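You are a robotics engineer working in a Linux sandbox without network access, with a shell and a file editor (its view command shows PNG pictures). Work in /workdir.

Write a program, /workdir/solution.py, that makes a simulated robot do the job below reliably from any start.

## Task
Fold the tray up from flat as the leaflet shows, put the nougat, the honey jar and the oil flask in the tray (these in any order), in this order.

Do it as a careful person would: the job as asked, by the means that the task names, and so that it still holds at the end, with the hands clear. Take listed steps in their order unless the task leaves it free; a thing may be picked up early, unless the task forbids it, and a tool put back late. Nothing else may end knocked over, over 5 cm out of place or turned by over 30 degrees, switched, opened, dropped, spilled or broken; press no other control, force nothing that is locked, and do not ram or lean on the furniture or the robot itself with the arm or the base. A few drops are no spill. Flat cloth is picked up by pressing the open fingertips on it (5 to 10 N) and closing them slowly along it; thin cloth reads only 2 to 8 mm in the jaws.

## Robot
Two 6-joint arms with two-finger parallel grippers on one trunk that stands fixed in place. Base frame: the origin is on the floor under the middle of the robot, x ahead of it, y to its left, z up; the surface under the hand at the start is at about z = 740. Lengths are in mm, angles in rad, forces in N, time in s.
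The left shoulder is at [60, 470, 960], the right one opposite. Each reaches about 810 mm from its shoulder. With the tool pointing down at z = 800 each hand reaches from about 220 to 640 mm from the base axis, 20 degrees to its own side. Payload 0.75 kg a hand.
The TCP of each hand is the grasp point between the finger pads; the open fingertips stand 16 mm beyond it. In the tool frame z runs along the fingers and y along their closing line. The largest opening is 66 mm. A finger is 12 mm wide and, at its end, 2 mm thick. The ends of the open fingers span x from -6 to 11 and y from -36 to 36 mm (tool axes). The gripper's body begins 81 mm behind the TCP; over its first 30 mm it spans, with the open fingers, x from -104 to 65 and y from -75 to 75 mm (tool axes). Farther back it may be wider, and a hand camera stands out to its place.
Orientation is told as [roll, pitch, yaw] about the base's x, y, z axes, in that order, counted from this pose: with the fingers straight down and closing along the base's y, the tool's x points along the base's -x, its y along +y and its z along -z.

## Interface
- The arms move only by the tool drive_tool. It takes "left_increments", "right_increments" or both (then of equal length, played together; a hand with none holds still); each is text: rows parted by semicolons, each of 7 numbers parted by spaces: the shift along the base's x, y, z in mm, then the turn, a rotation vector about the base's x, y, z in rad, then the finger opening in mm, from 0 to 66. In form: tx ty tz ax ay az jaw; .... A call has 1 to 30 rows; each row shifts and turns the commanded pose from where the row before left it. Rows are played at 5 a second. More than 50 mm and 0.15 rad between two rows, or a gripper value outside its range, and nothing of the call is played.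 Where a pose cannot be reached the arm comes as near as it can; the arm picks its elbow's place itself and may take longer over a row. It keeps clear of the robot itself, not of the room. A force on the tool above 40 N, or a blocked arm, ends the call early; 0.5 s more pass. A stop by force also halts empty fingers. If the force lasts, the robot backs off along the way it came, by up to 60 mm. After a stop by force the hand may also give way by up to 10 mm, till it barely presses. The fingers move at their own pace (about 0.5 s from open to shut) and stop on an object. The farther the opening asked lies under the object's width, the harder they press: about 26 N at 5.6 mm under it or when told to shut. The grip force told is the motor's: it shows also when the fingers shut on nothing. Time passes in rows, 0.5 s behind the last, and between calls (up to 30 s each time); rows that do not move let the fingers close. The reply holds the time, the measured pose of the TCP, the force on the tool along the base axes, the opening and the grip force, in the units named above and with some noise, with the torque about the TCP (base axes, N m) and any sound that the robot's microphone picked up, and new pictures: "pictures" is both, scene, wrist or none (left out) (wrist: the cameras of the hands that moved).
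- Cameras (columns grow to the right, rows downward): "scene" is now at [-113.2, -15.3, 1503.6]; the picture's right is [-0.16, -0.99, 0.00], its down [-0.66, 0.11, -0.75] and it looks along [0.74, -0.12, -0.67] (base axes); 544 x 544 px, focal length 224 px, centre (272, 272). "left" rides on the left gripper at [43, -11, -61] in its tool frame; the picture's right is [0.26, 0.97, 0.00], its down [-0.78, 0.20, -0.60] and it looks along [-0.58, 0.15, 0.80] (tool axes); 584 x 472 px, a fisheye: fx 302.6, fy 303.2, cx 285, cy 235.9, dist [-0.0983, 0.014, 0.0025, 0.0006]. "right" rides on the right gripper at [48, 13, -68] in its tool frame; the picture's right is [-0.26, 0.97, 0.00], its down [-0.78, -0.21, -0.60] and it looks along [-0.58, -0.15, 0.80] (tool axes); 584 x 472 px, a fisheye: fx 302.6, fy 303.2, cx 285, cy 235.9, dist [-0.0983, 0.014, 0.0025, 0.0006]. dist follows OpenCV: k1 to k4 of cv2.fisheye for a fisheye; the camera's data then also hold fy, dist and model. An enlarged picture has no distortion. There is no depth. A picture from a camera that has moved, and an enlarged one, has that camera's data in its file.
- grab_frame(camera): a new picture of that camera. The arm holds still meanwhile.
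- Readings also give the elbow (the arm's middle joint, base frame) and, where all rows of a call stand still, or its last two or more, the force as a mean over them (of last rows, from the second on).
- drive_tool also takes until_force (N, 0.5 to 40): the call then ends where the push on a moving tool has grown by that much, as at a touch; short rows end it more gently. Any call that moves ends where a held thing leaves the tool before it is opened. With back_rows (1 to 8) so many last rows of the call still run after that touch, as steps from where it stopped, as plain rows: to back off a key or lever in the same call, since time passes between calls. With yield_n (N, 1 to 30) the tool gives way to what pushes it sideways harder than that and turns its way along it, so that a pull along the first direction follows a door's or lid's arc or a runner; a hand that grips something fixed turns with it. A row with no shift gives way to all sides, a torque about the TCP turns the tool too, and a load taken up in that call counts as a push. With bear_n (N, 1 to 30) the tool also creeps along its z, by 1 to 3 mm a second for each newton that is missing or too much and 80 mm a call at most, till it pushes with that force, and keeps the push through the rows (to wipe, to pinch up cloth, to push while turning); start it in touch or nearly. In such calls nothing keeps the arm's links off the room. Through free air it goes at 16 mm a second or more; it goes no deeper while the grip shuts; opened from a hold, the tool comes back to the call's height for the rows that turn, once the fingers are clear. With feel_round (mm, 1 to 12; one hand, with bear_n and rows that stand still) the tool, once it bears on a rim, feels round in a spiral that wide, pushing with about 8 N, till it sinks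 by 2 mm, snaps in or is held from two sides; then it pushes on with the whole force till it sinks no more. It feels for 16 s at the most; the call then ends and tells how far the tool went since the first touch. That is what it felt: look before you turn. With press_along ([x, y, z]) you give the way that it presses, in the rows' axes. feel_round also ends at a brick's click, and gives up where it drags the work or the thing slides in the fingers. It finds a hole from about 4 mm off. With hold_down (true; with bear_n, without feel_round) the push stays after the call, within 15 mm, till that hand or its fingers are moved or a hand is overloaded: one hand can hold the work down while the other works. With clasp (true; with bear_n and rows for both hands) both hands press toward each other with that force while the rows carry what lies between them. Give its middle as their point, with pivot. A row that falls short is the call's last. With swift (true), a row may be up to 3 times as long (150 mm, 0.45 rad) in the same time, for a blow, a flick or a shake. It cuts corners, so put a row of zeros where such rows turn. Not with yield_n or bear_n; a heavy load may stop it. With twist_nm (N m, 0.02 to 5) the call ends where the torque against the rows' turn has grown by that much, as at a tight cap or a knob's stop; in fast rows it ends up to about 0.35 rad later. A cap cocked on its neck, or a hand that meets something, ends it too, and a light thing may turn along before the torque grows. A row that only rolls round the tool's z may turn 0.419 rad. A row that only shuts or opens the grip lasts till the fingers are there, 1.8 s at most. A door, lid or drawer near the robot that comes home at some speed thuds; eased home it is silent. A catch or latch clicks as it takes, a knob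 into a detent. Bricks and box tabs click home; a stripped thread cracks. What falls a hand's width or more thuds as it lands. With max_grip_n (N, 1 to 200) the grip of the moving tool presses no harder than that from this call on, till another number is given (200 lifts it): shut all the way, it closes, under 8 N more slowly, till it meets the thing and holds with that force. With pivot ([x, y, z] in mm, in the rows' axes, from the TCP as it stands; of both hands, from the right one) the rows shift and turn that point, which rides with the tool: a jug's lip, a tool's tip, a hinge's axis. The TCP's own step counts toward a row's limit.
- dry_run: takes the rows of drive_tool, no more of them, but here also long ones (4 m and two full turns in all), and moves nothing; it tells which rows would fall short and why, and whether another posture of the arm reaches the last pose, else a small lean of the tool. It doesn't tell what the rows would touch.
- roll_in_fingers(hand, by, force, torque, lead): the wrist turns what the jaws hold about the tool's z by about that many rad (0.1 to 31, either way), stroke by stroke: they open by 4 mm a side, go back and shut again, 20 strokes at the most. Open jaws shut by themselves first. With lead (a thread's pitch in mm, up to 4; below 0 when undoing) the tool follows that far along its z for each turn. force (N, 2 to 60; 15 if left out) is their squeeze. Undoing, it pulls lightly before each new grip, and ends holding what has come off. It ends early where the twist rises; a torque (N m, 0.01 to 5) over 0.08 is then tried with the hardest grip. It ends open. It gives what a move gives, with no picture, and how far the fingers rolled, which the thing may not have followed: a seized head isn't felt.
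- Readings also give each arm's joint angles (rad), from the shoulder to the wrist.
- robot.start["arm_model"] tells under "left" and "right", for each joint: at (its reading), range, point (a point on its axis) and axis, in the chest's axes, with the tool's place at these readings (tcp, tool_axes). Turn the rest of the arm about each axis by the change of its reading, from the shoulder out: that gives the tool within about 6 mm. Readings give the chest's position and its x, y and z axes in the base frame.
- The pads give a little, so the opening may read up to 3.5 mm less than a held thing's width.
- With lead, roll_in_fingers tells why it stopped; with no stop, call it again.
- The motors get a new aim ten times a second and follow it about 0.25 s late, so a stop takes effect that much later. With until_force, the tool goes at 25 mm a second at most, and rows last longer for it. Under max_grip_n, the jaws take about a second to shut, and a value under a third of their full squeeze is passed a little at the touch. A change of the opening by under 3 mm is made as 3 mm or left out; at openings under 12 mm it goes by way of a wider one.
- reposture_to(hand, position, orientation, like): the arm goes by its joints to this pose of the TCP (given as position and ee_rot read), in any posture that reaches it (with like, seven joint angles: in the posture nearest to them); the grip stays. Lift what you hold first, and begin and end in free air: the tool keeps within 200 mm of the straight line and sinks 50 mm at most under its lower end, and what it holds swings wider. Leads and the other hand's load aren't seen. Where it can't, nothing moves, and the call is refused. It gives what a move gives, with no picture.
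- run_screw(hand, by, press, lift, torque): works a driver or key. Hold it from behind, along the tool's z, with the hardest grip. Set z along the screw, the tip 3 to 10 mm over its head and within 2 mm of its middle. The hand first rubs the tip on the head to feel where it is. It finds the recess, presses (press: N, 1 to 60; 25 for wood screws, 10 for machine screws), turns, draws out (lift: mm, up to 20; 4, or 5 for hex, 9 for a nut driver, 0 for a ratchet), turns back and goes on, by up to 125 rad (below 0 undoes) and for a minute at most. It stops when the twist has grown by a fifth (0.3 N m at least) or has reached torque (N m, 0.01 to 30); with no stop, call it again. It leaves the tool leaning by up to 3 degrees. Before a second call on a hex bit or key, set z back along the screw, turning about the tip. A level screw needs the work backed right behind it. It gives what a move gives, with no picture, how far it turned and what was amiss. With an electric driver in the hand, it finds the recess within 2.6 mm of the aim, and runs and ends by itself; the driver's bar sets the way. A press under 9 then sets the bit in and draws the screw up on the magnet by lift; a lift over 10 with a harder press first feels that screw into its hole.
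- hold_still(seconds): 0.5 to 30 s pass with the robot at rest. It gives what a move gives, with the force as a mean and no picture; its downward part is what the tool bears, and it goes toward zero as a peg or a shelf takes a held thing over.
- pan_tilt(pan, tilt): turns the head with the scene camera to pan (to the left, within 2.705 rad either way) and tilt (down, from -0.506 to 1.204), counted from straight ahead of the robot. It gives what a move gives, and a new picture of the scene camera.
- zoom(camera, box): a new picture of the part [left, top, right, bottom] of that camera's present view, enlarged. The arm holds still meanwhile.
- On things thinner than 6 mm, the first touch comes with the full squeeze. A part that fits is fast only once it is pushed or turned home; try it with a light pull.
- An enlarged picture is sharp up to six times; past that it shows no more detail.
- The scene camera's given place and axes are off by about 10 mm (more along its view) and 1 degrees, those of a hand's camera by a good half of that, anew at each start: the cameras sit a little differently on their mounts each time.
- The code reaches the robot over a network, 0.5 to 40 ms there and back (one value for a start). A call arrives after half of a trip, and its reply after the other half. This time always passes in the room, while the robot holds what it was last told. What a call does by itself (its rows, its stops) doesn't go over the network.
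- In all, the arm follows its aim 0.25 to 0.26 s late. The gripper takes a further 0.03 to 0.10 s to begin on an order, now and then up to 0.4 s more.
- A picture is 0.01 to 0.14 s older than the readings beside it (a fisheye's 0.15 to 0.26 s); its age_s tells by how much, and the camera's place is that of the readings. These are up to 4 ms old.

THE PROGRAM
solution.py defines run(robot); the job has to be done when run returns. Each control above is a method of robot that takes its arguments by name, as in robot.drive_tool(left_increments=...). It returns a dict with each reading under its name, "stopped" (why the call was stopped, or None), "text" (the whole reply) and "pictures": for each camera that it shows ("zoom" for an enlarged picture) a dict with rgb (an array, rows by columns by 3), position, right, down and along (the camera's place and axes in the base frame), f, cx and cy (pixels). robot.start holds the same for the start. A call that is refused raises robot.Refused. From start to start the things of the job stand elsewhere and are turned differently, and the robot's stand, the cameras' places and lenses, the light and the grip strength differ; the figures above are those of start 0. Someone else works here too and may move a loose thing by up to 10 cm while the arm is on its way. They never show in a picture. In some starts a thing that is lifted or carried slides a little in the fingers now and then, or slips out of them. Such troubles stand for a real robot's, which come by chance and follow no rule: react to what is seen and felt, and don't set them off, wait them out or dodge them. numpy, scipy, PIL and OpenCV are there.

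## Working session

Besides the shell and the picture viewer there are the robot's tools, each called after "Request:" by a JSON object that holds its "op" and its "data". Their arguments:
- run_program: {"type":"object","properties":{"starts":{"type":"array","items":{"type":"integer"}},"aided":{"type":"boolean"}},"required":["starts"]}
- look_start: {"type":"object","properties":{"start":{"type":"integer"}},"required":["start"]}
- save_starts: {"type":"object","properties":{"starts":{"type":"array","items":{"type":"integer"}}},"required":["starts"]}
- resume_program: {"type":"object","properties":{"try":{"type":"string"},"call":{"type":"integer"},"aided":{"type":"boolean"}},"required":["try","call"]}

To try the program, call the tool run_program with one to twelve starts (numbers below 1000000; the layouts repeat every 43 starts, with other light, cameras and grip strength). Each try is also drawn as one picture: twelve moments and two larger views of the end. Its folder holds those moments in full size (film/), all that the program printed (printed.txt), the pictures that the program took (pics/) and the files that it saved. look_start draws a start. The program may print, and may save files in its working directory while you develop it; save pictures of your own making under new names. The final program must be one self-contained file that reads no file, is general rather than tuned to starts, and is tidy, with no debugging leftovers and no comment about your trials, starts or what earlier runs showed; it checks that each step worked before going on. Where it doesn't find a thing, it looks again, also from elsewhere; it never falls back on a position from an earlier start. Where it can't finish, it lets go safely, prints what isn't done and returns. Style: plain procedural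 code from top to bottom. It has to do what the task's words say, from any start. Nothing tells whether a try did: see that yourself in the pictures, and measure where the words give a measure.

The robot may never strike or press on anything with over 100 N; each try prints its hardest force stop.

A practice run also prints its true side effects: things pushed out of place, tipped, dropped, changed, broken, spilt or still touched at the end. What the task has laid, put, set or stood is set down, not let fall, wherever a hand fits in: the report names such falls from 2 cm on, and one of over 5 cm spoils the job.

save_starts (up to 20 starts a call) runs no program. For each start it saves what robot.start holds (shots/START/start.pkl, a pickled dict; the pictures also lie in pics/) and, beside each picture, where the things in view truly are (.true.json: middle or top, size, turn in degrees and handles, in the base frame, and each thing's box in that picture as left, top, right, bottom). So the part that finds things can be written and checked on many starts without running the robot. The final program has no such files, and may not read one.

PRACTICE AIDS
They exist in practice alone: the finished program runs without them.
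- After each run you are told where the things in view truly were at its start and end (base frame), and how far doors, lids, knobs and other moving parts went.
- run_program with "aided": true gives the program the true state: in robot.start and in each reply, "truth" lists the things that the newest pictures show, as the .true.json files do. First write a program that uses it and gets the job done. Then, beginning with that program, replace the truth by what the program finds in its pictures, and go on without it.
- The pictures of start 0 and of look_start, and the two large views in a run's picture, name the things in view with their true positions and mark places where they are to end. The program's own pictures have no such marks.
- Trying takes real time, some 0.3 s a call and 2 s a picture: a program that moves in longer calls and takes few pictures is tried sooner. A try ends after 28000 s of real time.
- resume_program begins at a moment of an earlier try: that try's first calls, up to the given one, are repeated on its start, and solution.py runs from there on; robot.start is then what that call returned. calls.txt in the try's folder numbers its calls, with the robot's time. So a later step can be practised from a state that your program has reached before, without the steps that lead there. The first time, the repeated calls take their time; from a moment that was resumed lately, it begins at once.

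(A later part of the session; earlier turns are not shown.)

```bash
cd /workdir && sed -n 1,480p solution.py
```

```text
"""Fold a roll-end card tray from its flat blank and stand the nougat, the honey jar and the oil flask in it.

Lengths are in mm. The tray's frame has u along its length (to the robot's left), v across it (toward the robot)
and z up from the table. One running estimate holds the arms' joint offsets, the cameras' mounts, the tray's place
and the angles of its twelve creases; every look at the tray's outline refines it.
"""
import re
from types import SimpleNamespace

import cv2
import numpy as np
from scipy.spatial.transform import Rotation

LEFT, RIGHT = "left", "right"
HANDS = (LEFT, RIGHT)
SIDE = {LEFT: 1, RIGHT: -1}
OTHER = {LEFT: RIGHT, RIGHT: LEFT}
TABLE_Z = 740.0
TABLE = (np.array([0, 0, TABLE_Z]), np.eye(3))
DOWN = np.diag([-1.0, 1.0, -1.0])
OPEN = 66.0
TIP = np.array([2.5, 0.0, 16.0])
CORNER = np.array([7.65, 0.0, 16.0])

S = SimpleNamespace()


class Trouble(Exception):
    """A step did not work and could not be put right."""


# ---------------------------------------------------------------- geometry

def spin(vector):
    angle = np.linalg.norm(vector)
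    x, y, z = np.asarray(vector, float) / (angle + 1e-12)
    k = np.array([[0, -z, y], [z, 0, -x], [-y, x, 0]])
    return np.eye(3) + np.sin(angle) * k + (1 - np.cos(angle)) * k @ k


def spin_of(matrix):
    return Rotation.from_matrix(matrix).as_rotvec()


def about(axis, degrees):
    return spin(np.eye(3)[axis] * np.radians(degrees))


def orthonormal(matrix):
    u, _, v = np.linalg.svd(matrix)
    return u @ v


def unit(vector):
    vector = np.asarray(vector, float)
    return vector / (np.linalg.norm(vector, axis=-1, keepdims=True) + 1e-9)


def project(picture, points, place, axes):
    q = (np.asarray(points, float) - place) @ axes
    if picture.get("model") == "fisheye":
        r = np.hypot(q[..., 0], q[..., 1]) + 1e-9
        angle = np.minimum(np.arctan2(r, q[..., 2]), 2.0)
        scale = angle * np.polyval([*picture["dist"][::-1], 1], angle ** 2) / r
    else:
        scale = 1 / np.maximum(q[..., 2], 1e-3)
    return np.stack([picture["cx"] + picture["f"] * scale * q[..., 0],
                     picture["cy"] + picture.get("fy", picture["f"]) * scale * q[..., 1]], -1)


def sample(image, pixels):
    pixels = np.asarray(pixels, np.float32)
    return cv2.remap(image, pixels[..., 0], pixels[..., 1], cv2.INTER_LINEAR, borderMode=cv2.BORDER_CONSTANT)


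def stated_camera(picture):
    axes = np.array([picture["right"], picture["down"], picture["along"]], float).T
    return np.array(picture["position"], float), orthonormal(axes)


# ---------------------------------------------------------------- the arms' kinematics

JOINTS = [0, 1, 3, 4, 5, 6]


def arm_model(hand):
    told, chest = S.reply["arm_model"][hand], np.array([0, 0, 960.0])
    return SimpleNamespace(at=np.array(told["at"])[JOINTS], points=np.array(told["point"])[JOINTS] + chest,
                           axes=unit(np.array(told["axis"])[JOINTS]), limits=np.array(told["range"])[JOINTS],
                           tcp=np.array(told["tcp"]) + chest, tool=orthonormal(np.array(told["tool_axes"]).T))


def forward(hand, q):
    """The tool's place, its axes and its Jacobian at the joint angles q."""
    arm = S.arm[hand]
    turn, shift, points, axes = np.eye(3), np.zeros(3), [], []
    for point, axis, angle in zip(arm.points, arm.axes, q - arm.at):
        points.append(turn @ point + shift)
        axes.append(turn @ axis)
        step = spin(axis * angle)
        shift, turn = shift + turn @ (point - step @ point), turn @ step
    place = turn @ arm.tcp + shift
    return place, turn @ arm.tool, np.vstack([np.cross(axes, place - np.array(points)).T, np.transpose(axes)])


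def inverse(hand, place, axes, q):
    weight = np.array([1, 1, 1, 200, 200, 200.0])
    for _ in range(30):
        p, r, jacobian = forward(hand, q)
        error = np.r_[place - p, spin_of(axes @ r.T)] * weight
        if np.linalg.norm(error) < 0.01:
            break
        jacobian = jacobian * weight[:, None]
        step = np.linalg.solve(jacobian.T @ jacobian + np.eye(6), jacobian.T @ error)
        q = q + step * min(1, 0.4 / (abs(step).max() + 1e-12))
    return q


def read_pose(hand):
    turn = Rotation.from_euler("xyz", S.reply[hand + "_ee_rot"]).as_matrix()
    return np.array(S.reply[hand + "_position"], float), turn @ DOWN


def read_joints(hand):
    return inverse(hand, *read_pose(hand), np.array(S.reply[hand + "_joint angles"])[JOINTS])


# ---------------------------------------------------------------- the card

CARD = 3.0
HALF_LENGTH, HALF_WIDTH, WALL_HEIGHT, EAR_ROOT = 118.2, 66.5, 53.2, 114.9
WALL = {1: 0, -1: 1}
EAR = {(1, 1): 2, (1, -1): 3, (-1, 1): 4, (-1, -1): 5}
END = {1: 6, -1: 9}
BASE = 12


def blank_panels():
    """For each panel its outline in the flat, its parent, a point on its crease and the crease's axis."""
    panels = []
    for side in WALL:
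        outline = [(-EAR_ROOT, 66.5), (EAR_ROOT, 66.5), (EAR_ROOT, 119.7), (-EAR_ROOT, 119.7)]
        panels.append((np.array(outline) * [1, side], BASE, (0, HALF_WIDTH * side, 1.5), (side, 0, 0)))
    for end, side in EAR:
        outline = [(EAR_ROOT, 69.3), (173, 69.3), (176.5, 73), (176.5, 101), (152, 114.5), (EAR_ROOT, 117.5)]
        panels.append((np.array(outline) * [end, side], WALL[side], (EAR_ROOT * end, 0, 1.5), (0, -end, 0)))
    for end, first in END.items():
        strips = ((HALF_LENGTH, 171.4, 68, 68), (171.4, 178.1, 64, 64), (178.1, 229, 63.8, 61))
        for (near, far, a, b), parent in zip(strips, (BASE, first, first + 1)):
            outline = [(near, -a), (far, -b), (far, b), (near, a)]
            panels.append((np.array(outline) * [end, 1], parent, (near * end, 0, 1.5), (0, -end, 0)))
    corners = np.array([(-1, -1), (1, -1), (1, 1), (-1, 1)]) * [HALF_LENGTH, HALF_WIDTH]
    return panels + [(corners, BASE, (0, 0, 0), (0, 0, 0))]


def rim_points(panels):
    """Points along all panels' edges: their panel, their place in the flat and their outward normal."""
    owners, points, normals = [], [], []
    for index, (outline, *_) in enumerate(panels):
        for a, b in zip(outline, np.roll(outline, -1, 0)):
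            normal = unit([a[1] - b[1], b[0] - a[0], 0])
            normal *= np.sign(normal[:2] @ (a - outline.mean(0)))
            count = max(1, int(np.linalg.norm(b - a) / 5))
            for p in a + np.outer(np.arange(count) + 0.5, b - a) / count:
                if not (abs(p[0]) > 228.9 and 20 < abs(p[1]) < 50):
                    owners.append(index)
                    points.append([*p, 0])
                    normals.append(normal)
    return np.array(owners), np.array(points), np.array(normals)


PANELS = blank_panels()
RIM = rim_points(PANELS)


def panel_frames(angles):
    turns, shifts = np.tile(np.eye(3), (13, 1, 1)), np.zeros((13, 3))
    for index, (_, parent, crease, axis) in enumerate(PANELS[:BASE]):
        fold = spin(np.radians(angles[index]) * np.array(axis))
        turns[index] = turns[parent] @ fold
        shifts[index] = shifts[parent] + turns[parent] @ (crease - fold @ crease)
    return turns, shifts


def folded(frames, owners, points):
    return np.einsum("nij,nj->ni", frames[0][owners], points) + frames[1][owners]


def card_mask(picture, place, axes, angles, scale=2):
    """Where a camera at this pose in the tray's frame would see the card's faces."""
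    mask = np.zeros(np.array(picture["rgb"].shape[:2]) * scale, np.uint8)
    share = np.linspace(0, 1, 10, endpoint=False)[None, :, None]
    for (outline, *_), turn, shift in zip(PANELS, *panel_frames(angles)):
        flat = (outline[:, None] * (1 - share) + np.roll(outline, -1, 0)[:, None] * share).reshape(-1, 2)
        face = CARD * ((place - shift) @ turn[:, 2] > CARD / 2)
        pixels = project(picture, np.c_[flat, np.full(len(flat), face)] @ turn.T + shift, place, axes)
        cv2.fillPoly(mask, [np.round(((np.clip(pixels, -3000, 3000) + 0.5) * scale - 0.5) * 8).astype(np.int32)],
                     1, shift=3)
    return mask


def silhouette(picture, place, axes, angles):
    """The rim points that should show against the table: panel, place in the flat, pixel, outward normal."""
    frames = panel_frames(angles)
    owners, points, normals = RIM
    faces = ((place - frames[1]) * frames[0][:, :, 2]).sum(1) > CARD / 2
    points = points + np.outer(faces[owners], [0, 0, CARD])
    pixels, along, beyond = (project(picture, folded(frames, owners, points + step), place, axes)
                             for step in (0, np.cross(normals, [0, 0, 1.0]), normals))
    outward = unit((along - pixels)[:, ::-1] * [-1, 1])
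    outward *= np.sign(((beyond - pixels) * outward).sum(1))[:, None]
    probes = pixels[:, None] + outward[:, None] * np.array([-4, -2, 2, 5, 9])[:, None]
    covered = sample(card_mask(picture, place, axes, angles), probes * 2 + 0.5)
    keep = (covered == [1, 1, 0, 0, 0]).all(1) & (pixels > 4).all(1)
    keep &= (pixels < np.array(picture["rgb"].shape[1::-1]) - 4).all(1)
    return owners[keep], points[keep], pixels[keep], outward[keep]


def card_edges(image, pixels, outward, reach):
    """How far along each normal pale card gives way to brown wood, and whether it does."""
    steps = np.arange(-reach - 4, reach + 4.1, 0.5)
    colours = sample(image, pixels[:, None] + outward[:, None] * steps[:, None])
    inside, outside = colours[:, :-16], colours[:, 16:]
    fall = colours[:, 6:-10, 2] - colours[:, 10:-6, 2]
    fits = (outside[..., 0] > 1.45 * outside[..., 2]) & (outside[..., 0] > 25)
    fits &= (inside[..., 2] > 0.6 * inside[..., 0]) & (inside[..., 2] > 1.6 * outside[..., 2])
    rows, best = np.arange(len(pixels)), (fall * fits).argmax(1)
    found = ((fall * fits)[rows, best] > 12) & (best > 0) & (best < fall.shape[1] - 1)
    before, peak, after = (fall[rows, np.clip(best + k, 0, fall.shape[1] - 1)] for k in (-1, 0, 1))
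    fine = np.clip((before - after) / np.minimum(before - 2 * peak + after, -1e-3) / 2, -1, 1)
    return steps[8:-8][best] + fine / 2, found


def fit_card(picture, place, axes, angles, spread, change, widest):
    """Refine 18 corrections to the camera's pose in the tray's frame and to the creases' angles on the card's outline.

    Gives the corrections, their covariance and the panels of the edge points that agree.
    """
    image = cv2.GaussianBlur(picture["rgb"].astype(np.float32), (0, 0), 0.8)
    nudges = np.diag([0.1] * 3 + [1e-3] * 3 + [0.1] * 12)
    prior, reach = np.linalg.inv(spread), None

    def across(c):
        seen = project(picture, folded(panel_frames(angles + c[6:]), owners, points),
                       place + c[:3], spin(c[3:6]) @ axes)
        return ((seen - pixels) * outward).sum(1)

    for _ in range(12):
        owners, points, pixels, outward = silhouette(picture, place + change[:3], spin(change[3:6]) @ axes,
                                                     angles + change[6:])
        if len(owners) < 10:
            break
        slopes = np.stack([across(change + nudge) / nudge.sum() for nudge in nudges], 1)
        doubt = 3 * np.sqrt(((slopes @ spread) * slopes).sum(1)) + 3
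        last = reach == 3
        reach = max(3, int(min(doubt.max(), widest) if reach is None else reach * 0.65))
        offsets, found = card_edges(image, pixels, outward, reach)
        found &= abs(offsets) < doubt + 3
        width, start = max(0.7, reach / 4), change
        for _ in range(4):
            misses = slopes @ (change - start) - offsets
            weights = found / (1 + (misses / width) ** 2) / (2 * width) ** 2
            posterior = np.linalg.inv(prior + slopes.T @ (slopes * weights[:, None]))
            change = change - posterior @ (slopes.T @ (weights * misses) + prior @ change)
        if last:
            return change, posterior, owners[found & (abs(misses) < 1.5)]
    return np.zeros(18), spread, np.zeros(0, int)


# ---------------------------------------------------------------- the running estimate

OFFSETS = {LEFT: slice(0, 6), RIGHT: slice(12, 18)}
MOUNT = {LEFT: slice(6, 12), RIGHT: slice(18, 24), "scene": slice(24, 30)}
TRAY, ANGLES = slice(30, 33), slice(33, 45)
MOUNT_BIAS = np.array([-0.3, 0.0, 0.6])


def start_estimate():
    arm = [0.02, 0.015, 0.015, 0.05, 0.04, 0.05] + [8.0] * 3 + [0.01] * 3
    S.x = np.zeros(45)
    S.cov = np.diag(np.square(arm + arm + [10.0] * 3 + [0.02] * 3 + [20, 20, 0.1] + [0.1] * 12))
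    S.mount, S.blue = {}, dict.fromkeys(MOUNT, 1.0)
    for hand in HANDS:
        (place, axes), (tcp, tool) = stated_camera(S.reply["pictures"][hand]), read_pose(hand)
        S.mount[hand] = (tool.T @ (place - tcp), tool.T @ axes)


def assume(indices, values, doubt):
    """Forget what is known of these entries of the estimate and take these values for them."""
    indices = np.arange(len(S.x))[indices]
    S.x[indices] = values
    S.cov[indices], S.cov[:, indices] = 0, 0
    S.cov[indices, indices] = np.square(doubt)


def crease(index):
    return ANGLES.start + index


def tray_may_have_moved(shift=3.0, turn=0.02):
    S.cov[TRAY, TRAY] += np.diag([shift, shift, turn]) ** 2


def tray_frame(tray=None):
    along, left, yaw = S.x[TRAY] if tray is None else tray
    return np.array([along, left, TABLE_Z]), spin([0, 0, yaw])


def in_tray(places, tray=None):
    """Places on the table as u and v."""
    origin, turn = tray_frame(tray)
    return (np.asarray(places)[..., :2] - origin[:2]) @ turn[:2, :2]


def camera_pose(picture, x=None):
    x = S.x if x is None else x
    name = picture["camera"]
    mount = x[MOUNT[name]]
    if name == "scene":
        place, axes = stated_camera(picture)
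        return place + mount[:3], spin(mount[3:]) @ axes
    tcp, tool, _ = forward(name, picture["joints"] + x[OFFSETS[name]])
    lens = TIP + spin(mount[3:]) @ (S.mount[name][0] + mount[:3] - TIP)
    return tcp + tool @ lens, tool @ spin(mount[3:]) @ S.mount[name][1]


def camera_over_tray(picture, x=None, tray=None):
    (place, axes), (origin, turn) = camera_pose(picture, x), tray_frame(tray)
    return turn.T @ (place - origin), turn.T @ axes


def learn_from(picture, seen_at=None):
    """Update the estimate from the card's outline; gives the panels of the edge points that agree."""
    place, axes = camera_over_tray(picture)

    def moved(x, tray):
        p, a = camera_over_tray(picture, x, tray)
        return np.r_[p - place, spin_of(a @ axes.T), x[ANGLES] - S.x[ANGLES]]

    slopes = np.stack([moved(x, x[TRAY]) for x in S.x + np.eye(len(S.x)) * 1e-4], 1) / 1e-4
    spread = slopes @ S.cov @ slopes.T + np.diag(np.square([0.5] * 3 + [0.003] * 3 + [0.1] * 12))
    change, posterior, agreeing = fit_card(picture, place, axes, S.x[ANGLES], spread, moved(S.x, seen_at),
                                           48 if seen_at is None else 16)
    if len(agreeing) >= 20:
        gain = S.cov @ slopes.T @ np.linalg.inv(spread)
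        S.x, S.cov = S.x + gain @ change, S.cov - gain @ (spread - posterior) @ gain.T
    return agreeing


def balanced(picture, camera):
    """A picture with its camera's name, and with that camera's colour cast taken out."""
    return dict(picture, camera=camera, rgb=picture["rgb"] * np.float32([1, 1, S.blue[camera]]))


def learn_cast(picture):
    """Scale a camera's blue so that the flat blank has the same hue in all cameras."""
    points = [(u, v, CARD) for u in range(-200, 201, 10) for v in range(-40, 41, 10)]
    red, _, blue = sample(picture["rgb"], project(picture, points, *camera_over_tray(picture))[None])[0].T
    lit = red > 0.6 * red.max()
    S.blue[picture["camera"]] *= np.clip(0.82 / np.median(blue[lit] / red[lit]), 0.7, 1.4)


def card_or_wood(rgb):
    """For each pixel 1 where it shows pale card, -1 where it shows wood, and 0 elsewhere."""
    red, _, blue = cv2.GaussianBlur(rgb.astype(np.float32), (0, 0), 1).transpose(2, 0, 1)
    pale = blue > 0.62 * red
    pale &= red > 0.42 * np.percentile(red, 98)
    return pale * 1.0 - ((red > 1.7 * blue) & (red > 25))


def recognise(picture, first, shapes, doubt):
    """Take that one of several shapes of the creases from the first on which covers card best and leaves wood bare."""
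    signs, (place, axes) = card_or_wood(picture["rgb"]), camera_over_tray(picture)
    angles, scores = S.x[ANGLES].copy(), []
    shapes = np.array(shapes, float).reshape(len(shapes), -1)
    indices = first + np.arange(shapes.shape[1])
    for shape in shapes:
        angles[indices] = shape
        scores.append((signs * card_mask(picture, place, axes, angles, 1)).sum())
    scores[0] += 250
    assume(crease(indices), shapes[np.argmax(scores)], doubt)
    learn_from(picture)
    return S.x[crease(indices)]


def fingertip_outline():
    """Points on the open fingertips' outline in the tool's frame, their tangents and a point inside each finger."""
    rows = []
    for side in (1, -1):
        inner = np.array([-2.65, side * 33.5, 16])
        for start, tangent, lengths in ((inner, [-0.31, side * 0.08, -1], np.arange(2, 26, 2.0)),
                                        (inner, [1.0, 0, 0], np.arange(1.5, 9, 0.8)),
                                        (inner + [10.3, side * 1.8, 0], [0.2, side * 0.46, -1], np.arange(2, 26, 2.0))):
            rows += [(start + length * np.array(tangent), tangent, [2.5, side * 36, 4]) for length in lengths]
    return np.array(rows).transpose(1, 0, 2)


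def learn_mount(picture):
    """Find a hand camera's place on its gripper from the dark open fingertips against the card."""
    hand = picture["camera"]
    place, axes = S.mount[hand]
    points, tangents, inside = fingertip_outline()
    image = cv2.GaussianBlur(np.log(picture["rgb"][..., 0].astype(np.float32) + 10), (0, 0), 0.7)
    pixels = project(picture, points, place, axes)
    outward = unit((project(picture, points + tangents / 2, place, axes) - pixels)[:, ::-1] * [-1, 1])
    outward *= np.sign(((pixels - project(picture, inside, place, axes)) * outward).sum(1))[:, None]
    grid = np.stack(np.meshgrid(*[np.arange(-21, 21.1, 1.4)] * 3), -1).reshape(-1, 3)
    tried = project(picture, points[None, ::2] - grid[:, None], place, axes)
    contrast = sample(image, tried + 2.5 * outward[::2]) - sample(image, tried - 2.5 * outward[::2])
    shift = grid[np.clip(contrast, -0.3, 0.5).sum(1).argmax()]
    for reach in (5, 3, 2):
        pixels, steps = project(picture, points, place + shift, axes), np.arange(-reach - 1, reach + 1.1, 0.25)
        light = np.exp(sample(image, pixels[:, None] + outward[:, None] * steps[:, None]))
        rise = light[:, 8:] - light[:, :-8]
        offsets = steps[4:-4][rise.argmax(1)]
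        found = (rise.max(1) > 10) & (abs(offsets) < reach)
        slopes = np.stack([((project(picture, points, place + shift + nudge, axes) - pixels) * outward).sum(1) / 0.1
                           for nudge in np.eye(3) * 0.1], 1)
        change = np.zeros(3)
        for _ in range(4):
            weights = found / (1 + (slopes @ change - offsets) ** 2)
            change = np.linalg.solve(slopes.T @ (slopes * weights[:, None]) + np.eye(3), slopes.T @ (weights * offsets))
        shift = shift + change
    if (found & (abs(slopes @ change - offsets) < 1)).sum() < 30:
        return False
    assume(np.arange(3) + MOUNT[hand].start, shift + MOUNT_BIAS, 0.6)
    return True


# ---------------------------------------------------------------- moving the arms

DEADBAND = np.array([2.2, 11.0, 6.8, 2.7, 3.2, 2.5]) / 1000
STIFFNESS = np.array([78, 275, 255, 65, 160, 40.0]) * 1000
NO_FORCE = np.zeros(3)
TIPS = {LEFT: TIP, RIGHT: TIP}


def start_arms():
    """An arm's order is the joint angles it is to reach, plus what it takes to beat friction and to press."""
    S.carrying, S.clicks = None, 0
    S.arm = {hand: arm_model(hand) for hand in HANDS}
    S.order = {hand: SimpleNamespace(q=read_joints(hand), slack=np.zeros(6), load=np.zeros(6), extra=np.zeros(6),
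                                     force=NO_FORCE, trim=NO_FORCE, jaw=OPEN) for hand in HANDS}


def settle(hand, free=False):
    """Take the place where the arm has come to rest for its aim."""
    order, q = S.order[hand], read_joints(hand)
    beyond = order.q + order.slack + order.load + order.extra - q
    order.q, order.slack, order.extra = q, np.clip(beyond, -DEADBAND, DEADBAND), np.zeros(6)
    order.load, order.force = (np.zeros(6), NO_FORCE) if free else (beyond - order.slack, order.force)


def insist(hand):
    """Keep up the push with which the arm has come to rest, so that its next move makes good what it fell short."""
    order, q = S.order[hand], read_joints(hand)
    order.q, order.extra = q, order.extra + order.q - q


def pose_at(hand, q, point=TIP, frame=None):
    origin, turn = frame or tray_frame()
    place, axes, _ = forward(hand, q + S.x[OFFSETS[hand]])
    return turn.T @ (place + axes @ point - origin), turn.T @ axes


def where(hand, point=TIP, frame=None):
    return pose_at(hand, read_joints(hand), point, frame)


def aimed(hand, point=TIP, frame=None):
    return pose_at(hand, S.order[hand].q, point, frame)


def reaches(hand, at, axes, point=TIP, frame=None, bend=-2):
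    """Whether the arm takes this pose with room to spare in all its joints, and its wrist bent by so much at least."""
    (origin, turn), arm = frame or tray_frame(), S.arm[hand]
    place = origin + turn @ (at - axes @ point)
    q = inverse(hand, place, turn @ axes, arm.at)
    margins = np.minimum(q - arm.limits[:, 0], arm.limits[:, 1] - q) - [0.3, 0.1, 0.1, 0.5, 0.2, 0.3]
    return np.linalg.norm(forward(hand, q)[0] - place) < 1 and margins.min() > 0 and q[2] > 0.6 and q[4] > bend
```

Request:
{"op": "run_program", "data": {"starts": [53,54,55,56,57,58,59,60,61,62,63,64]}}

```text
start 53: the program ran to its end; ended at 1132 s after 826 calls; force stops 0; side effects: none; picture: runs/102_start53/film.png
truly, at the start (base frame, mm): tray middle [460.0, 69.0, 741.0], turned -81.0 degrees; nougat middle [339.0, 307.0, 756.0], turned -36.0 degrees; tray inside top [464.0, 69.0, 743.0], turned -81.0 degrees; honey jar middle [516.0, 294.0, 772.0], turned 71.0 degrees; oil flask middle [501.0, -332.0, 803.0], turned 40.0 degrees; tray left wall top middle [433.0, 241.0, 741.0], turned to 0.0 degrees (shut 90.0, open 0.0); tray left outer wall middle [438.0, 212.0, 741.0], turned to 0.0 degrees (shut 90.0, open 0.0); tray left inner wall middle [428.0, 270.0, 741.0], turned to 0.0 degrees (shut 90.0, open 0.0); tray left front ear middle [347.0, 197.0, 741.0], turned to 0.0 degrees (shut 90.0, open 0.0); tray left back ear middle [528.0, 226.0, 741.0], turned to 0.0 degrees (shut 90.0, open 0.0); tray front wall middle [368.0, 54.0, 741.0], turned to 0.0 degrees (shut 90.0, open 0.0); tray back wall middle [552.0, 83.0, 741.0], turned to 0.0 degrees (shut 90.0, open 0.0); tray right front ear middle [392.0, -88.0, 741.0], turned to 0.0 degrees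 (shut 90.0, open 0.0); tray right outer wall middle [483.0, -75.0, 741.0], turned to 0.0 degrees (shut 90.0, open 0.0); tray right wall top middle [487.0, -104.0, 741.0], turned to 0.0 degrees (shut 90.0, open 0.0); tray right inner wall middle [492.0, -133.0, 741.0], turned to 0.0 degrees (shut 90.0, open 0.0)
truly, at the end (base frame, mm): tray middle [381.0, 7.0, 741.0], turned -89.0 degrees; nougat middle [381.0, 67.0, 759.0], turned -88.0 degrees; tray inside top [385.0, 7.0, 743.0], turned -89.0 degrees; honey jar middle [382.0, -4.0, 775.0], turned -4.0 degrees; oil flask middle [386.0, -68.0, 806.0], turned 116.0 degrees; tray left wall top middle [379.0, 122.0, 795.0], turned to 85.3 degrees (shut 90.0, open 0.0); tray right wall top middle [383.0, -108.0, 795.0], turned to 84.1 degrees (shut 90.0, open 0.0); tray left front ear middle [341.0, 122.0, 767.0], turned to 89.6 degrees (shut 90.0, open 0.0); tray left outer wall middle [378.0, 126.0, 768.0], turned to 89.5 degrees (shut 90.0, open 0.0); tray left inner wall middle [379.0, 119.0, 769.0], turned to 93.9 degrees (shut 90.0, open 0.0); tray right outer wall middle [383.0, -111.0, 768.0], turned to 89.5 degrees (shut 90.0, open 0.0); tray right inner wall middle [383.0, -104.0, 769.0], turned to 95.1 degrees (shut 90.0, open 0.0)
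truly, parts that move: tray left wall top turns from 90 (shut) to 0 (open) degrees: 0 at the start, -0.1 to 98.6 on the way, 85.3 at the end; tray left outer wall turns from 90 (shut) to 0 (open) degrees: 0 at the start, -0.1 to 90.7 on the way, 89.5 at the end; tray left inner wall turns from 90 (shut) to 0 (open) degrees: 0 at the start, 0 to 110 on the way, 93.9 at the end; tray left front ear turns from 90 (shut) to 0 (open) degrees: 0 at the start, -21.8 to 149.1 on the way, 89.6 at the end; tray left back ear turns from 90 (shut) to 0 (open) degrees: 0 at the start, -0.1 to 148.7 on the way, 89.6 at the end; tray front wall turns from 90 (shut) to 0 (open) degrees: 0 at the start, 0 to 144.1 on the way, 89.4 at the end; tray back wall turns from 90 (shut) to 0 (open) degrees: 0 at the start, 0 to 131.6 on the way, 89.9 at the end; tray right front ear turns from 90 (shut) to 0 (open) degrees: 0 at the start, -21.8 to 151.5 on the way, 89.6 at the end
Done: the tray is folded, and the nougat, the honey jar and the oil flask are in it.

start 54: the program ran to its end; ended at 1159 s after 828 calls; force stops 0; side effects: none; picture: runs/102_start54/film.png
truly, at the start (base frame, mm): tray middle [507.0, 13.0, 741.0], turned 80.0 degrees; nougat middle [339.0, 291.0, 756.0], turned 76.0 degrees; tray inside top [503.0, 14.0, 743.0], turned 80.0 degrees; honey jar middle [396.0, 194.0, 772.0], turned -87.0 degrees; oil flask middle [294.0, -365.0, 803.0], turned -28.0 degrees; tray right back ear middle [442.0, 172.0, 741.0], turned to 0.0 degrees (shut 90.0, open 0.0); tray left back ear middle [392.0, -113.0, 741.0], turned to 0.0 degrees (shut 90.0, open 0.0); tray back wall middle [416.0, 30.0, 741.0], turned to 0.0 degrees (shut 90.0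, open 0.0); tray left outer wall middle [482.0, -129.0, 741.0], turned to 0.0 degrees (shut 90.0, open 0.0); tray right outer wall middle [533.0, 156.0, 741.0], turned to 0.0 degrees (shut 90.0, open 0.0); tray left wall top middle [477.0, -159.0, 741.0], turned to 0.0 degrees (shut 90.0, open 0.0); tray right wall top middle [538.0, 186.0, 741.0], turned to 0.0 degrees (shut 90.0, open 0.0); tray left inner wall middle [472.0, -188.0, 741.0], turned to 0.0 degrees (shut 90.0, open 0.0); tray right inner wall middle [543.0, 215.0, 741.0], turned to 0.0 degrees (shut 90.0, open 0.0); tray left front ear middle [573.0, -145.0, 741.0], turned to 0.0 degrees (shut 90.0, open 0.0); tray right front ear middle [623.0, 140.0, 741.0], turned to 0.0 degrees (shut 90.0, open 0.0)
truly, at the end (base frame, mm): tray middle [392.0, -4.0, 741.0], turned 89.0 degrees; nougat middle [394.0, 55.0, 759.0], turned 90.0 degrees; tray inside top [388.0, -4.0, 743.0], turned 89.0 degrees; honey jar middle [395.0, -16.0, 775.0], turned -132.0 degrees; oil flask middle [393.0, -80.0, 806.0], turned 32.0 degrees; tray right wall top middle [394.0, 111.0, 795.0], turned to 85.5 degrees (shut 90.0, open 0.0); tray left wall top middle [391.0, -120.0, 795.0], turned to 86.2 degrees (shut 90.0, open 0.0); tray right outer wall middle [394.0, 114.0, 768.0], turned to 89.5 degrees (shut 90.0, open 0.0); tray right inner wall middle [394.0, 107.0, 769.0], turned to 93.7 degrees (shut 90.0, open 0.0); tray left outer wall middle [391.0, -123.0, 768.0], turned to 89.5 degrees (shut 90.0, open 0.0); tray left inner wall middle [391.0, -116.0, 769.0], turned to 93.0 degrees (shut 90.0, open 0.0)
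truly, parts that move: tray right back ear turns from 90 (shut) to 0 (open) degrees: 0 at the start, -18.5 to 151 on the way, 89.6 at the end; tray left back ear turns from 90 (shut) to 0 (open) degrees: 0 at the start, -18.5 to 148.4 on the way, 89.6 at the end; tray back wall turns from 90 (shut) to 0 (open) degrees: 0 at the start, 0 to 142.8 on the way, 89.4 at the end; tray left outer wall turns from 90 (shut) to 0 (open) degrees: 0 at the start, -0.1 to 90.5 on the way, 89.5 at the end; tray right outer wall turns from 90 (shut) to 0 (open) degrees: 0 at the start, -0.1 to 90.6 on the way, 89.5 at the end; tray left wall top turns from 90 (shut) to 0 (open) degrees: 0 at the start, 0 to 99.2 on the way, 86.2 at the end; tray right wall top turns from 90 (shut) to 0 (open) degrees: 0 at the start, 0 to 98.4 on the way, 85.5 at the end; tray left inner wall turns from 90 (shut) to 0 (open) degrees: 0 at the start, 0 to 110 on the way, 93 at the end
Done: the tray is folded, and the nougat, the honey jar and the oil flask are in it.

start 55: the program ran to its end; ended at 1134 s after 807 calls; force stops 0; side effects: none; picture: runs/102_start55/film.png
truly, at the start (base frame, mm): tray middle [520.0, 16.0, 741.0], turned -83.0 degrees; nougat middle [441.0, 284.0, 756.0], turned 11.0 degrees; tray inside top [524.0, 17.0, 743.0], turned -83.0 degrees; honey jar middle [294.0, 242.0, 772.0], turned 92.0 degrees; oil flask middle [551.0, -434.0, 803.0], turned -104.0 degrees; tray left front ear middle [411.0, 148.0, 741.0], turned to 0.0 degrees (shut 90.0, open 0.0); tray left wall top middle [499.0, 190.0, 741.0], turned to 0.0 degrees (shut 90.0, open 0.0); tray left inner wall middle [495.0, 219.0, 741.0], turned to 0.0 degrees (shut 90.0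, open 0.0); tray left outer wall middle [502.0, 160.0, 741.0], turned to 0.0 degrees (shut 90.0, open 0.0); tray front wall middle [428.0, 5.0, 741.0], turned to 0.0 degrees (shut 90.0, open 0.0); tray right front ear middle [447.0, -138.0, 741.0], turned to 0.0 degrees (shut 90.0, open 0.0); tray left back ear middle [593.0, 171.0, 741.0], turned to 0.0 degrees (shut 90.0, open 0.0); tray right outer wall middle [538.0, -128.0, 741.0], turned to 0.0 degrees (shut 90.0, open 0.0); tray right wall top middle [542.0, -157.0, 741.0], turned to 0.0 degrees (shut 90.0, open 0.0); tray right inner wall middle [545.0, -186.0, 741.0], turned to 0.0 degrees (shut 90.0, open 0.0); tray back wall middle [613.0, 28.0, 741.0], turned to 0.0 degrees (shut 90.0, open 0.0)
truly, at the end (base frame, mm): tray middle [386.0, 1.0, 741.0], turned -90.0 degrees; nougat middle [388.0, 63.0, 759.0], turned -90.0 degrees; tray inside top [390.0, 1.0, 743.0], turned -90.0 degrees; honey jar middle [388.0, -7.0, 775.0], turned 2.0 degrees; oil flask middle [386.0, -72.0, 806.0], turned -13.0 degrees; tray left wall top middle [387.0, 117.0, 795.0], turned to 83.5 degrees (shut 90.0, open 0.0); tray right wall top middle [386.0, -114.0, 795.0], turned to 85.4 degrees (shut 90.0, open 0.0); tray left outer wall middle [387.0, 120.0, 768.0], turned to 89.5 degrees (shut 90.0, open 0.0); tray left inner wall middle [387.0, 113.0, 769.0], turned to 95.7 degrees (shut 90.0, open 0.0); tray right outer wall middle [386.0, -117.0, 768.0], turned to 89.5 degrees (shut 90.0, open 0.0); tray right inner wall middle [386.0, -110.0, 769.0], turned to 93.8 degrees (shut 90.0, open 0.0)
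truly, parts that move: tray left front ear turns from 90 (shut) to 0 (open) degrees: 0 at the start, -10.9 to 150.9 on the way, 89.6 at the end; tray left wall top turns from 90 (shut) to 0 (open) degrees: 0 at the start, 0 to 98.5 on the way, 83.5 at the end; tray left inner wall turns from 90 (shut) to 0 (open) degrees: 0 at the start, 0 to 111.2 on the way, 95.7 at the end; tray left outer wall turns from 90 (shut) to 0 (open) degrees: 0 at the start, -0.1 to 90.6 on the way, 89.5 at the end; tray front wall turns from 90 (shut) to 0 (open) degrees: 0 at the start, 0 to 139.8 on the way, 89.4 at the end; tray right front ear turns from 90 (shut) to 0 (open) degrees: 0 at the start, -10.9 to 148.4 on the way, 89.6 at the end; tray left back ear turns from 90 (shut) to 0 (open) degrees: 0 at the start, 0 to 148.4 on the way, 89.6 at the end; tray right outer wall turns from 90 (shut) to 0 (open) degrees: 0 at the start, -0.1 to 90.5 on the way, 89.5 at the end
Done: the tray is folded, and the nougat, the honey jar and the oil flask are in it.

start 56: the program ran to its end; ended at 1160 s after 836 calls; force stops 0; side effects: none; picture: runs/102_start56/film.png
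truly, at the start (base frame, mm): tray middle [469.0, -39.0, 741.0], turned -97.0 degrees; nougat middle [523.0, 367.0, 756.0], turned 27.0 degrees; tray inside top [473.0, -40.0, 743.0], turned -97.0 degrees; honey jar middle [366.0, 188.0, 772.0], turned 108.0 degrees; oil flask middle [425.0, -335.0, 803.0], turned 175.0 degrees; tray right front ear middle [360.0, -172.0, 741.0], turned to 0.0 degrees (shut 90.0, open 0.0); tray front wall middle [377.0, -28.0, 741.0], turned to 0.0 degrees (shut 90.0, open 0.0); tray right outer wall middle [452.0, -183.0, 741.0], turned to 0.0 degrees (shut 90.0, open 0.0); tray left front ear middle [395.0, 115.0, 741.0], turned to 0.0 degrees (shut 90.0, open 0.0); tray right wall top middle [448.0, -213.0, 741.0], turned to 0.0 degrees (shut 90.0, open 0.0); tray right inner wall middle [444.0, -242.0, 741.0], turned to 0.0 degrees (shut 90.0, open 0.0); tray left wall top middle [490.0, 134.0, 741.0], turned to 0.0 degrees (shut 90.0, open 0.0); tray left inner wall middle [494.0, 163.0, 741.0], turned to 0.0 degrees (shut 90.0, open 0.0); tray left outer wall middle [486.0, 105.0, 741.0], turned to 0.0 degrees (shut 90.0, open 0.0); tray right back ear middle [543.0, -194.0, 741.0], turned to 0.0 degrees (shut 90.0, open 0.0); tray back wall middle [561.0, -51.0, 741.0], turned to 0.0 degrees (shut 90.0, open 0.0)
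truly, at the end (base frame, mm): tray middle [395.0, -4.0, 741.0], turned -93.0 degrees; nougat middle [400.0, 60.0, 759.0], turned -93.0 degrees; tray inside top [399.0, -5.0, 743.0], turned -93.0 degrees; honey jar middle [397.0, -14.0, 775.0], turned 60.0 degrees; oil flask middle [390.0, -77.0, 806.0], turned -108.0 degrees; tray right wall top middle [389.0, -120.0, 795.0], turned to 85.6 degrees (shut 90.0, open 0.0); tray left wall top middle [400.0, 111.0, 795.0], turned to 85.9 degrees (shut 90.0, open 0.0); tray right outer wall middle [389.0, -123.0, 768.0], turned to 89.5 degrees (shut 90.0, open 0.0); tray right inner wall middle [389.0, -116.0, 769.0], turned to 93.6 degrees (shut 90.0, open 0.0); tray left front ear middle [363.0, 112.0, 767.0], turned to 89.6 degrees (shut 90.0, open 0.0); tray left outer wall middle [401.0, 114.0, 768.0], turned to 89.5 degrees (shut 90.0, open 0.0); tray left inner wall middle [400.0, 107.0, 769.0], turned to 93.4 degrees (shut 90.0, open 0.0)
truly, parts that move: tray right front ear turns from 90 (shut) to 0 (open) degrees: 0 at the start, -17.9 to 150.1 on the way, 89.6 at the end; tray front wall turns from 90 (shut) to 0 (open) degrees: 0 at the start, 0 to 142.6 on the way, 89.4 at the end; tray right outer wall turns from 90 (shut) to 0 (open) degrees: 0 at the start, -0.1 to 90.5 on the way, 89.5 at the end; tray left front ear turns from 90 (shut) to 0 (open) degrees: 0 at the start, -17.9 to 149.1 on the way, 89.6 at the end; tray right wall top turns from 90 (shut) to 0 (open) degrees: 0 at the start, 0 to 99 on the way, 85.6 at the end; tray right inner wall turns from 90 (shut) to 0 (open) degrees: 0 at the start, -0.5 to 111 on the way, 93.6 at the end; tray left wall top turns from 90 (shut) to 0 (open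) degrees: 0 at the start, 0 to 99.1 on the way, 85.9 at the end; tray left inner wall turns from 90 (shut) to 0 (open) degrees: 0 at the start, 0 to 112.2 on the way, 93.4 at the end
Done: the tray is folded, and the nougat, the honey jar and the oil flask are in it.

start 57: the program ran to its end; ended at 1121 s after 815 calls; force stops 0; side effects: none; picture: runs/102_start57/film.png
truly, at the start (base frame, mm): tray middle [375.0, 17.0, 741.0], turned -72.0 degrees; nougat middle [591.0, 193.0, 756.0], turned -134.0 degrees; tray inside top [379.0, 18.0, 743.0], turned -72.0 degrees; honey jar middle [378.0, 412.0, 772.0], turned -175.0 degrees; oil flask middle [362.0, -396.0, 803.0], turned -42.0 degrees; tray left outer wall middle [330.0, 155.0, 741.0], turned to 0.0 degrees (shut 90.0, open 0.0); tray left wall top middle [321.0, 183.0, 741.0], turned to 0.0 degrees (shut 90.0, open 0.0); tray left inner wall middle [312.0, 211.0, 741.0], turned to 0.0 degrees (shut 90.0, open 0.0); tray left front ear middle [243.0, 126.0, 741.0], turned to 0.0 degrees (shut 90.0, open 0.0); tray left back ear middle [418.0, 183.0, 741.0], turned to 0.0 degrees (shut 90.0, open 0.0); tray right front ear middle [333.0, -149.0, 741.0], turned to 0.0 degrees (shut 90.0, open 0.0); tray front wall middle [287.0, -12.0, 741.0], turned to 0.0 degrees (shut 90.0, open 0.0); tray back wall middle [464.0, 46.0, 741.0], turned to 0.0 degrees (shut 90.0, open 0.0); tray right outer wall middle [421.0, -121.0, 741.0], turned to 0.0 degrees (shut 90.0, open 0.0); tray right wall top middle [430.0, -149.0, 741.0], turned to 0.0 degrees (shut 90.0, open 0.0); tray right inner wall middle [439.0, -177.0, 741.0], turned to 0.0 degrees (shut 90.0, open 0.0)
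truly, at the end (base frame, mm): tray middle [382.0, 8.0, 741.0], turned -89.0 degrees; nougat middle [382.0, 70.0, 759.0], turned 94.0 degrees; tray inside top [386.0, 9.0, 743.0], turned -89.0 degrees; honey jar middle [386.0, -4.0, 775.0], turned 112.0 degrees; oil flask middle [387.0, -65.0, 806.0], turned 34.0 degrees; tray left wall top middle [379.0, 124.0, 795.0], turned to 84.9 degrees (shut 90.0, open 0.0); tray right wall top middle [384.0, -107.0, 795.0], turned to 85.8 degrees (shut 90.0, open 0.0); tray left outer wall middle [379.0, 127.0, 768.0], turned to 89.5 degrees (shut 90.0, open 0.0); tray left front ear middle [342.0, 123.0, 767.0], turned to 89.6 degrees (shut 90.0, open 0.0); tray left inner wall middle [379.0, 120.0, 769.0], turned to 94.3 degrees (shut 90.0, open 0.0); tray right outer wall middle [384.0, -110.0, 768.0], turned to 89.5 degrees (shut 90.0, open 0.0); tray right inner wall middle [384.0, -103.0, 769.0], turned to 93.4 degrees (shut 90.0, open 0.0)
truly, parts that move: tray left outer wall turns from 90 (shut) to 0 (open) degrees: 0 at the start, -0.1 to 90.6 on the way, 89.5 at the end; tray left wall top turns from 90 (shut) to 0 (open) degrees: 0 at the start, -0.1 to 98.3 on the way, 84.9 at the end; tray left inner wall turns from 90 (shut) to 0 (open) degrees: 0 at the start, 0 to 110.9 on the way, 94.3 at the end; tray left front ear turns from 90 (shut) to 0 (open) degrees: 0 at the start, -21.7 to 149.1 on the way, 89.6 at the end; tray left back ear turns from 90 (shut) to 0 (open) degrees: 0 at the start, -0.1 to 149.2 on the way, 89.6 at the end; tray right front ear turns from 90 (shut) to 0 (open) degrees: 0 at the start, -21.7 to 149.5 on the way, 89.6 at the end; tray front wall turns from 90 (shut) to 0 (open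) degrees: 0 at the start, 0 to 143.9 on the way, 89.4 at the end; tray back wall turns from 90 (shut) to 0 (open) degrees: 0 at the start, 0 to 134.1 on the way, 89.5 at the end
Done: the tray is folded, and the nougat, the honey jar and the oil flask are in it.

start 58: the program ran to its end; ended at 1204 s after 869 calls; force stops 0; side effects: none; picture: runs/102_start58/film.png
truly, at the start (base frame, mm): tray middle [476.0, -5.0, 741.0], turned -112.0 degrees; nougat middle [508.0, 285.0, 756.0], turned 175.0 degrees; tray inside top [480.0, -6.0, 743.0], turned -112.0 degrees; honey jar middle [413.0, 302.0, 772.0], turned 48.0 degrees; oil flask middle [310.0, -298.0, 803.0], turned 17.0 degrees; tray right front ear middle [338.0, -106.0, 741.0], turned to 0.0 degrees (shut 90.0, open 0.0); tray left front ear middle [444.0, 163.0, 741.0], turned to 0.0 degrees (shut 90.0, open 0.0); tray right wall top middle [412.0, -168.0, 741.0], turned to 0.0 degrees (shut 90.0, open 0.0); tray front wall middle [390.0, 29.0, 741.0], turned to 0.0 degrees (shut 90.0, open 0.0); tray right inner wall middle [401.0, -195.0, 741.0], turned to 0.0 degrees (shut 90.0, open 0.0); tray right outer wall middle [423.0, -140.0, 741.0], turned to 0.0 degrees (shut 90.0, open 0.0); tray left outer wall middle [530.0, 130.0, 741.0], turned to 0.0 degrees (shut 90.0, open 0.0); tray left wall top middle [541.0, 158.0, 741.0], turned to 0.0 degrees (shut 90.0, open 0.0); tray left inner wall middle [551.0, 185.0, 741.0], turned to 0.0 degrees (shut 90.0, open 0.0); tray right back ear middle [508.0, -173.0, 741.0], turned to 0.0 degrees (shut 90.0, open 0.0); tray back wall middle [563.0, -39.0, 741.0], turned to 0.0 degrees (shut 90.0, open 0.0)
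truly, at the end (base frame, mm): tray middle [368.0, -10.0, 741.0], turned -93.0 degrees; nougat middle [375.0, 50.0, 759.0], turned 88.0 degrees; tray inside top [372.0, -10.0, 743.0], turned -93.0 degrees; honey jar middle [374.0, -24.0, 775.0], turned -15.0 degrees; oil flask middle [367.0, -86.0, 806.0], turned 75.0 degrees; tray right wall top middle [363.0, -125.0, 795.0], turned to 85.9 degrees (shut 90.0, open 0.0); tray left wall top middle [374.0, 105.0, 795.0], turned to 85.8 degrees (shut 90.0, open 0.0); tray right outer wall middle [363.0, -129.0, 768.0], turned to 89.5 degrees (shut 90.0, open 0.0); tray right inner wall middle [363.0, -121.0, 769.0], turned to 93.3 degrees (shut 90.0, open 0.0); tray left front ear middle [337.0, 107.0, 767.0], turned to 89.6 degrees (shut 90.0, open 0.0); tray left outer wall middle [374.0, 108.0, 768.0], turned to 89.5 degrees (shut 90.0, open 0.0); tray left inner wall middle [374.0, 101.0, 769.0], turned to 93.4 degrees (shut 90.0, open 0.0)
truly, parts that move: tray right front ear turns from 90 (shut) to 0 (open) degrees: 0 at the start, -20 to 151 on the way, 89.6 at the end; tray left front ear turns from 90 (shut) to 0 (open) degrees: 0 at the start, -20 to 148.1 on the way, 89.6 at the end; tray right wall top turns from 90 (shut) to 0 (open) degrees: 0 at the start, -0.3 to 98.6 on the way, 85.9 at the end; tray front wall turns from 90 (shut) to 0 (open) degrees: 0 at the start, -0.1 to 143.3 on the way, 89.4 at the end; tray right inner wall turns from 90 (shut) to 0 (open) degrees: 0 at the start, -0.1 to 109.6 on the way, 93.3 at the end; tray right outer wall turns from 90 (shut) to 0 (open) degrees: 0 at the start, -0.1 to 90.5 on the way, 89.5 at the end; tray left outer wall turns from 90 (shut) to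 0 (open) degrees: 0 at the start, -0.1 to 90.6 on the way, 89.5 at the end; tray left wall top turns from 90 (shut) to 0 (open) degrees: 0 at the start, -0.1 to 99 on the way, 85.8 at the end
Done: the tray is folded, and the nougat, the honey jar and the oil flask are in it.

start 59: the program ran to its end; ended at 782 s after 586 calls; force stops 1, the hardest at 42 N; side effects: none; picture: runs/102_start59/film.png
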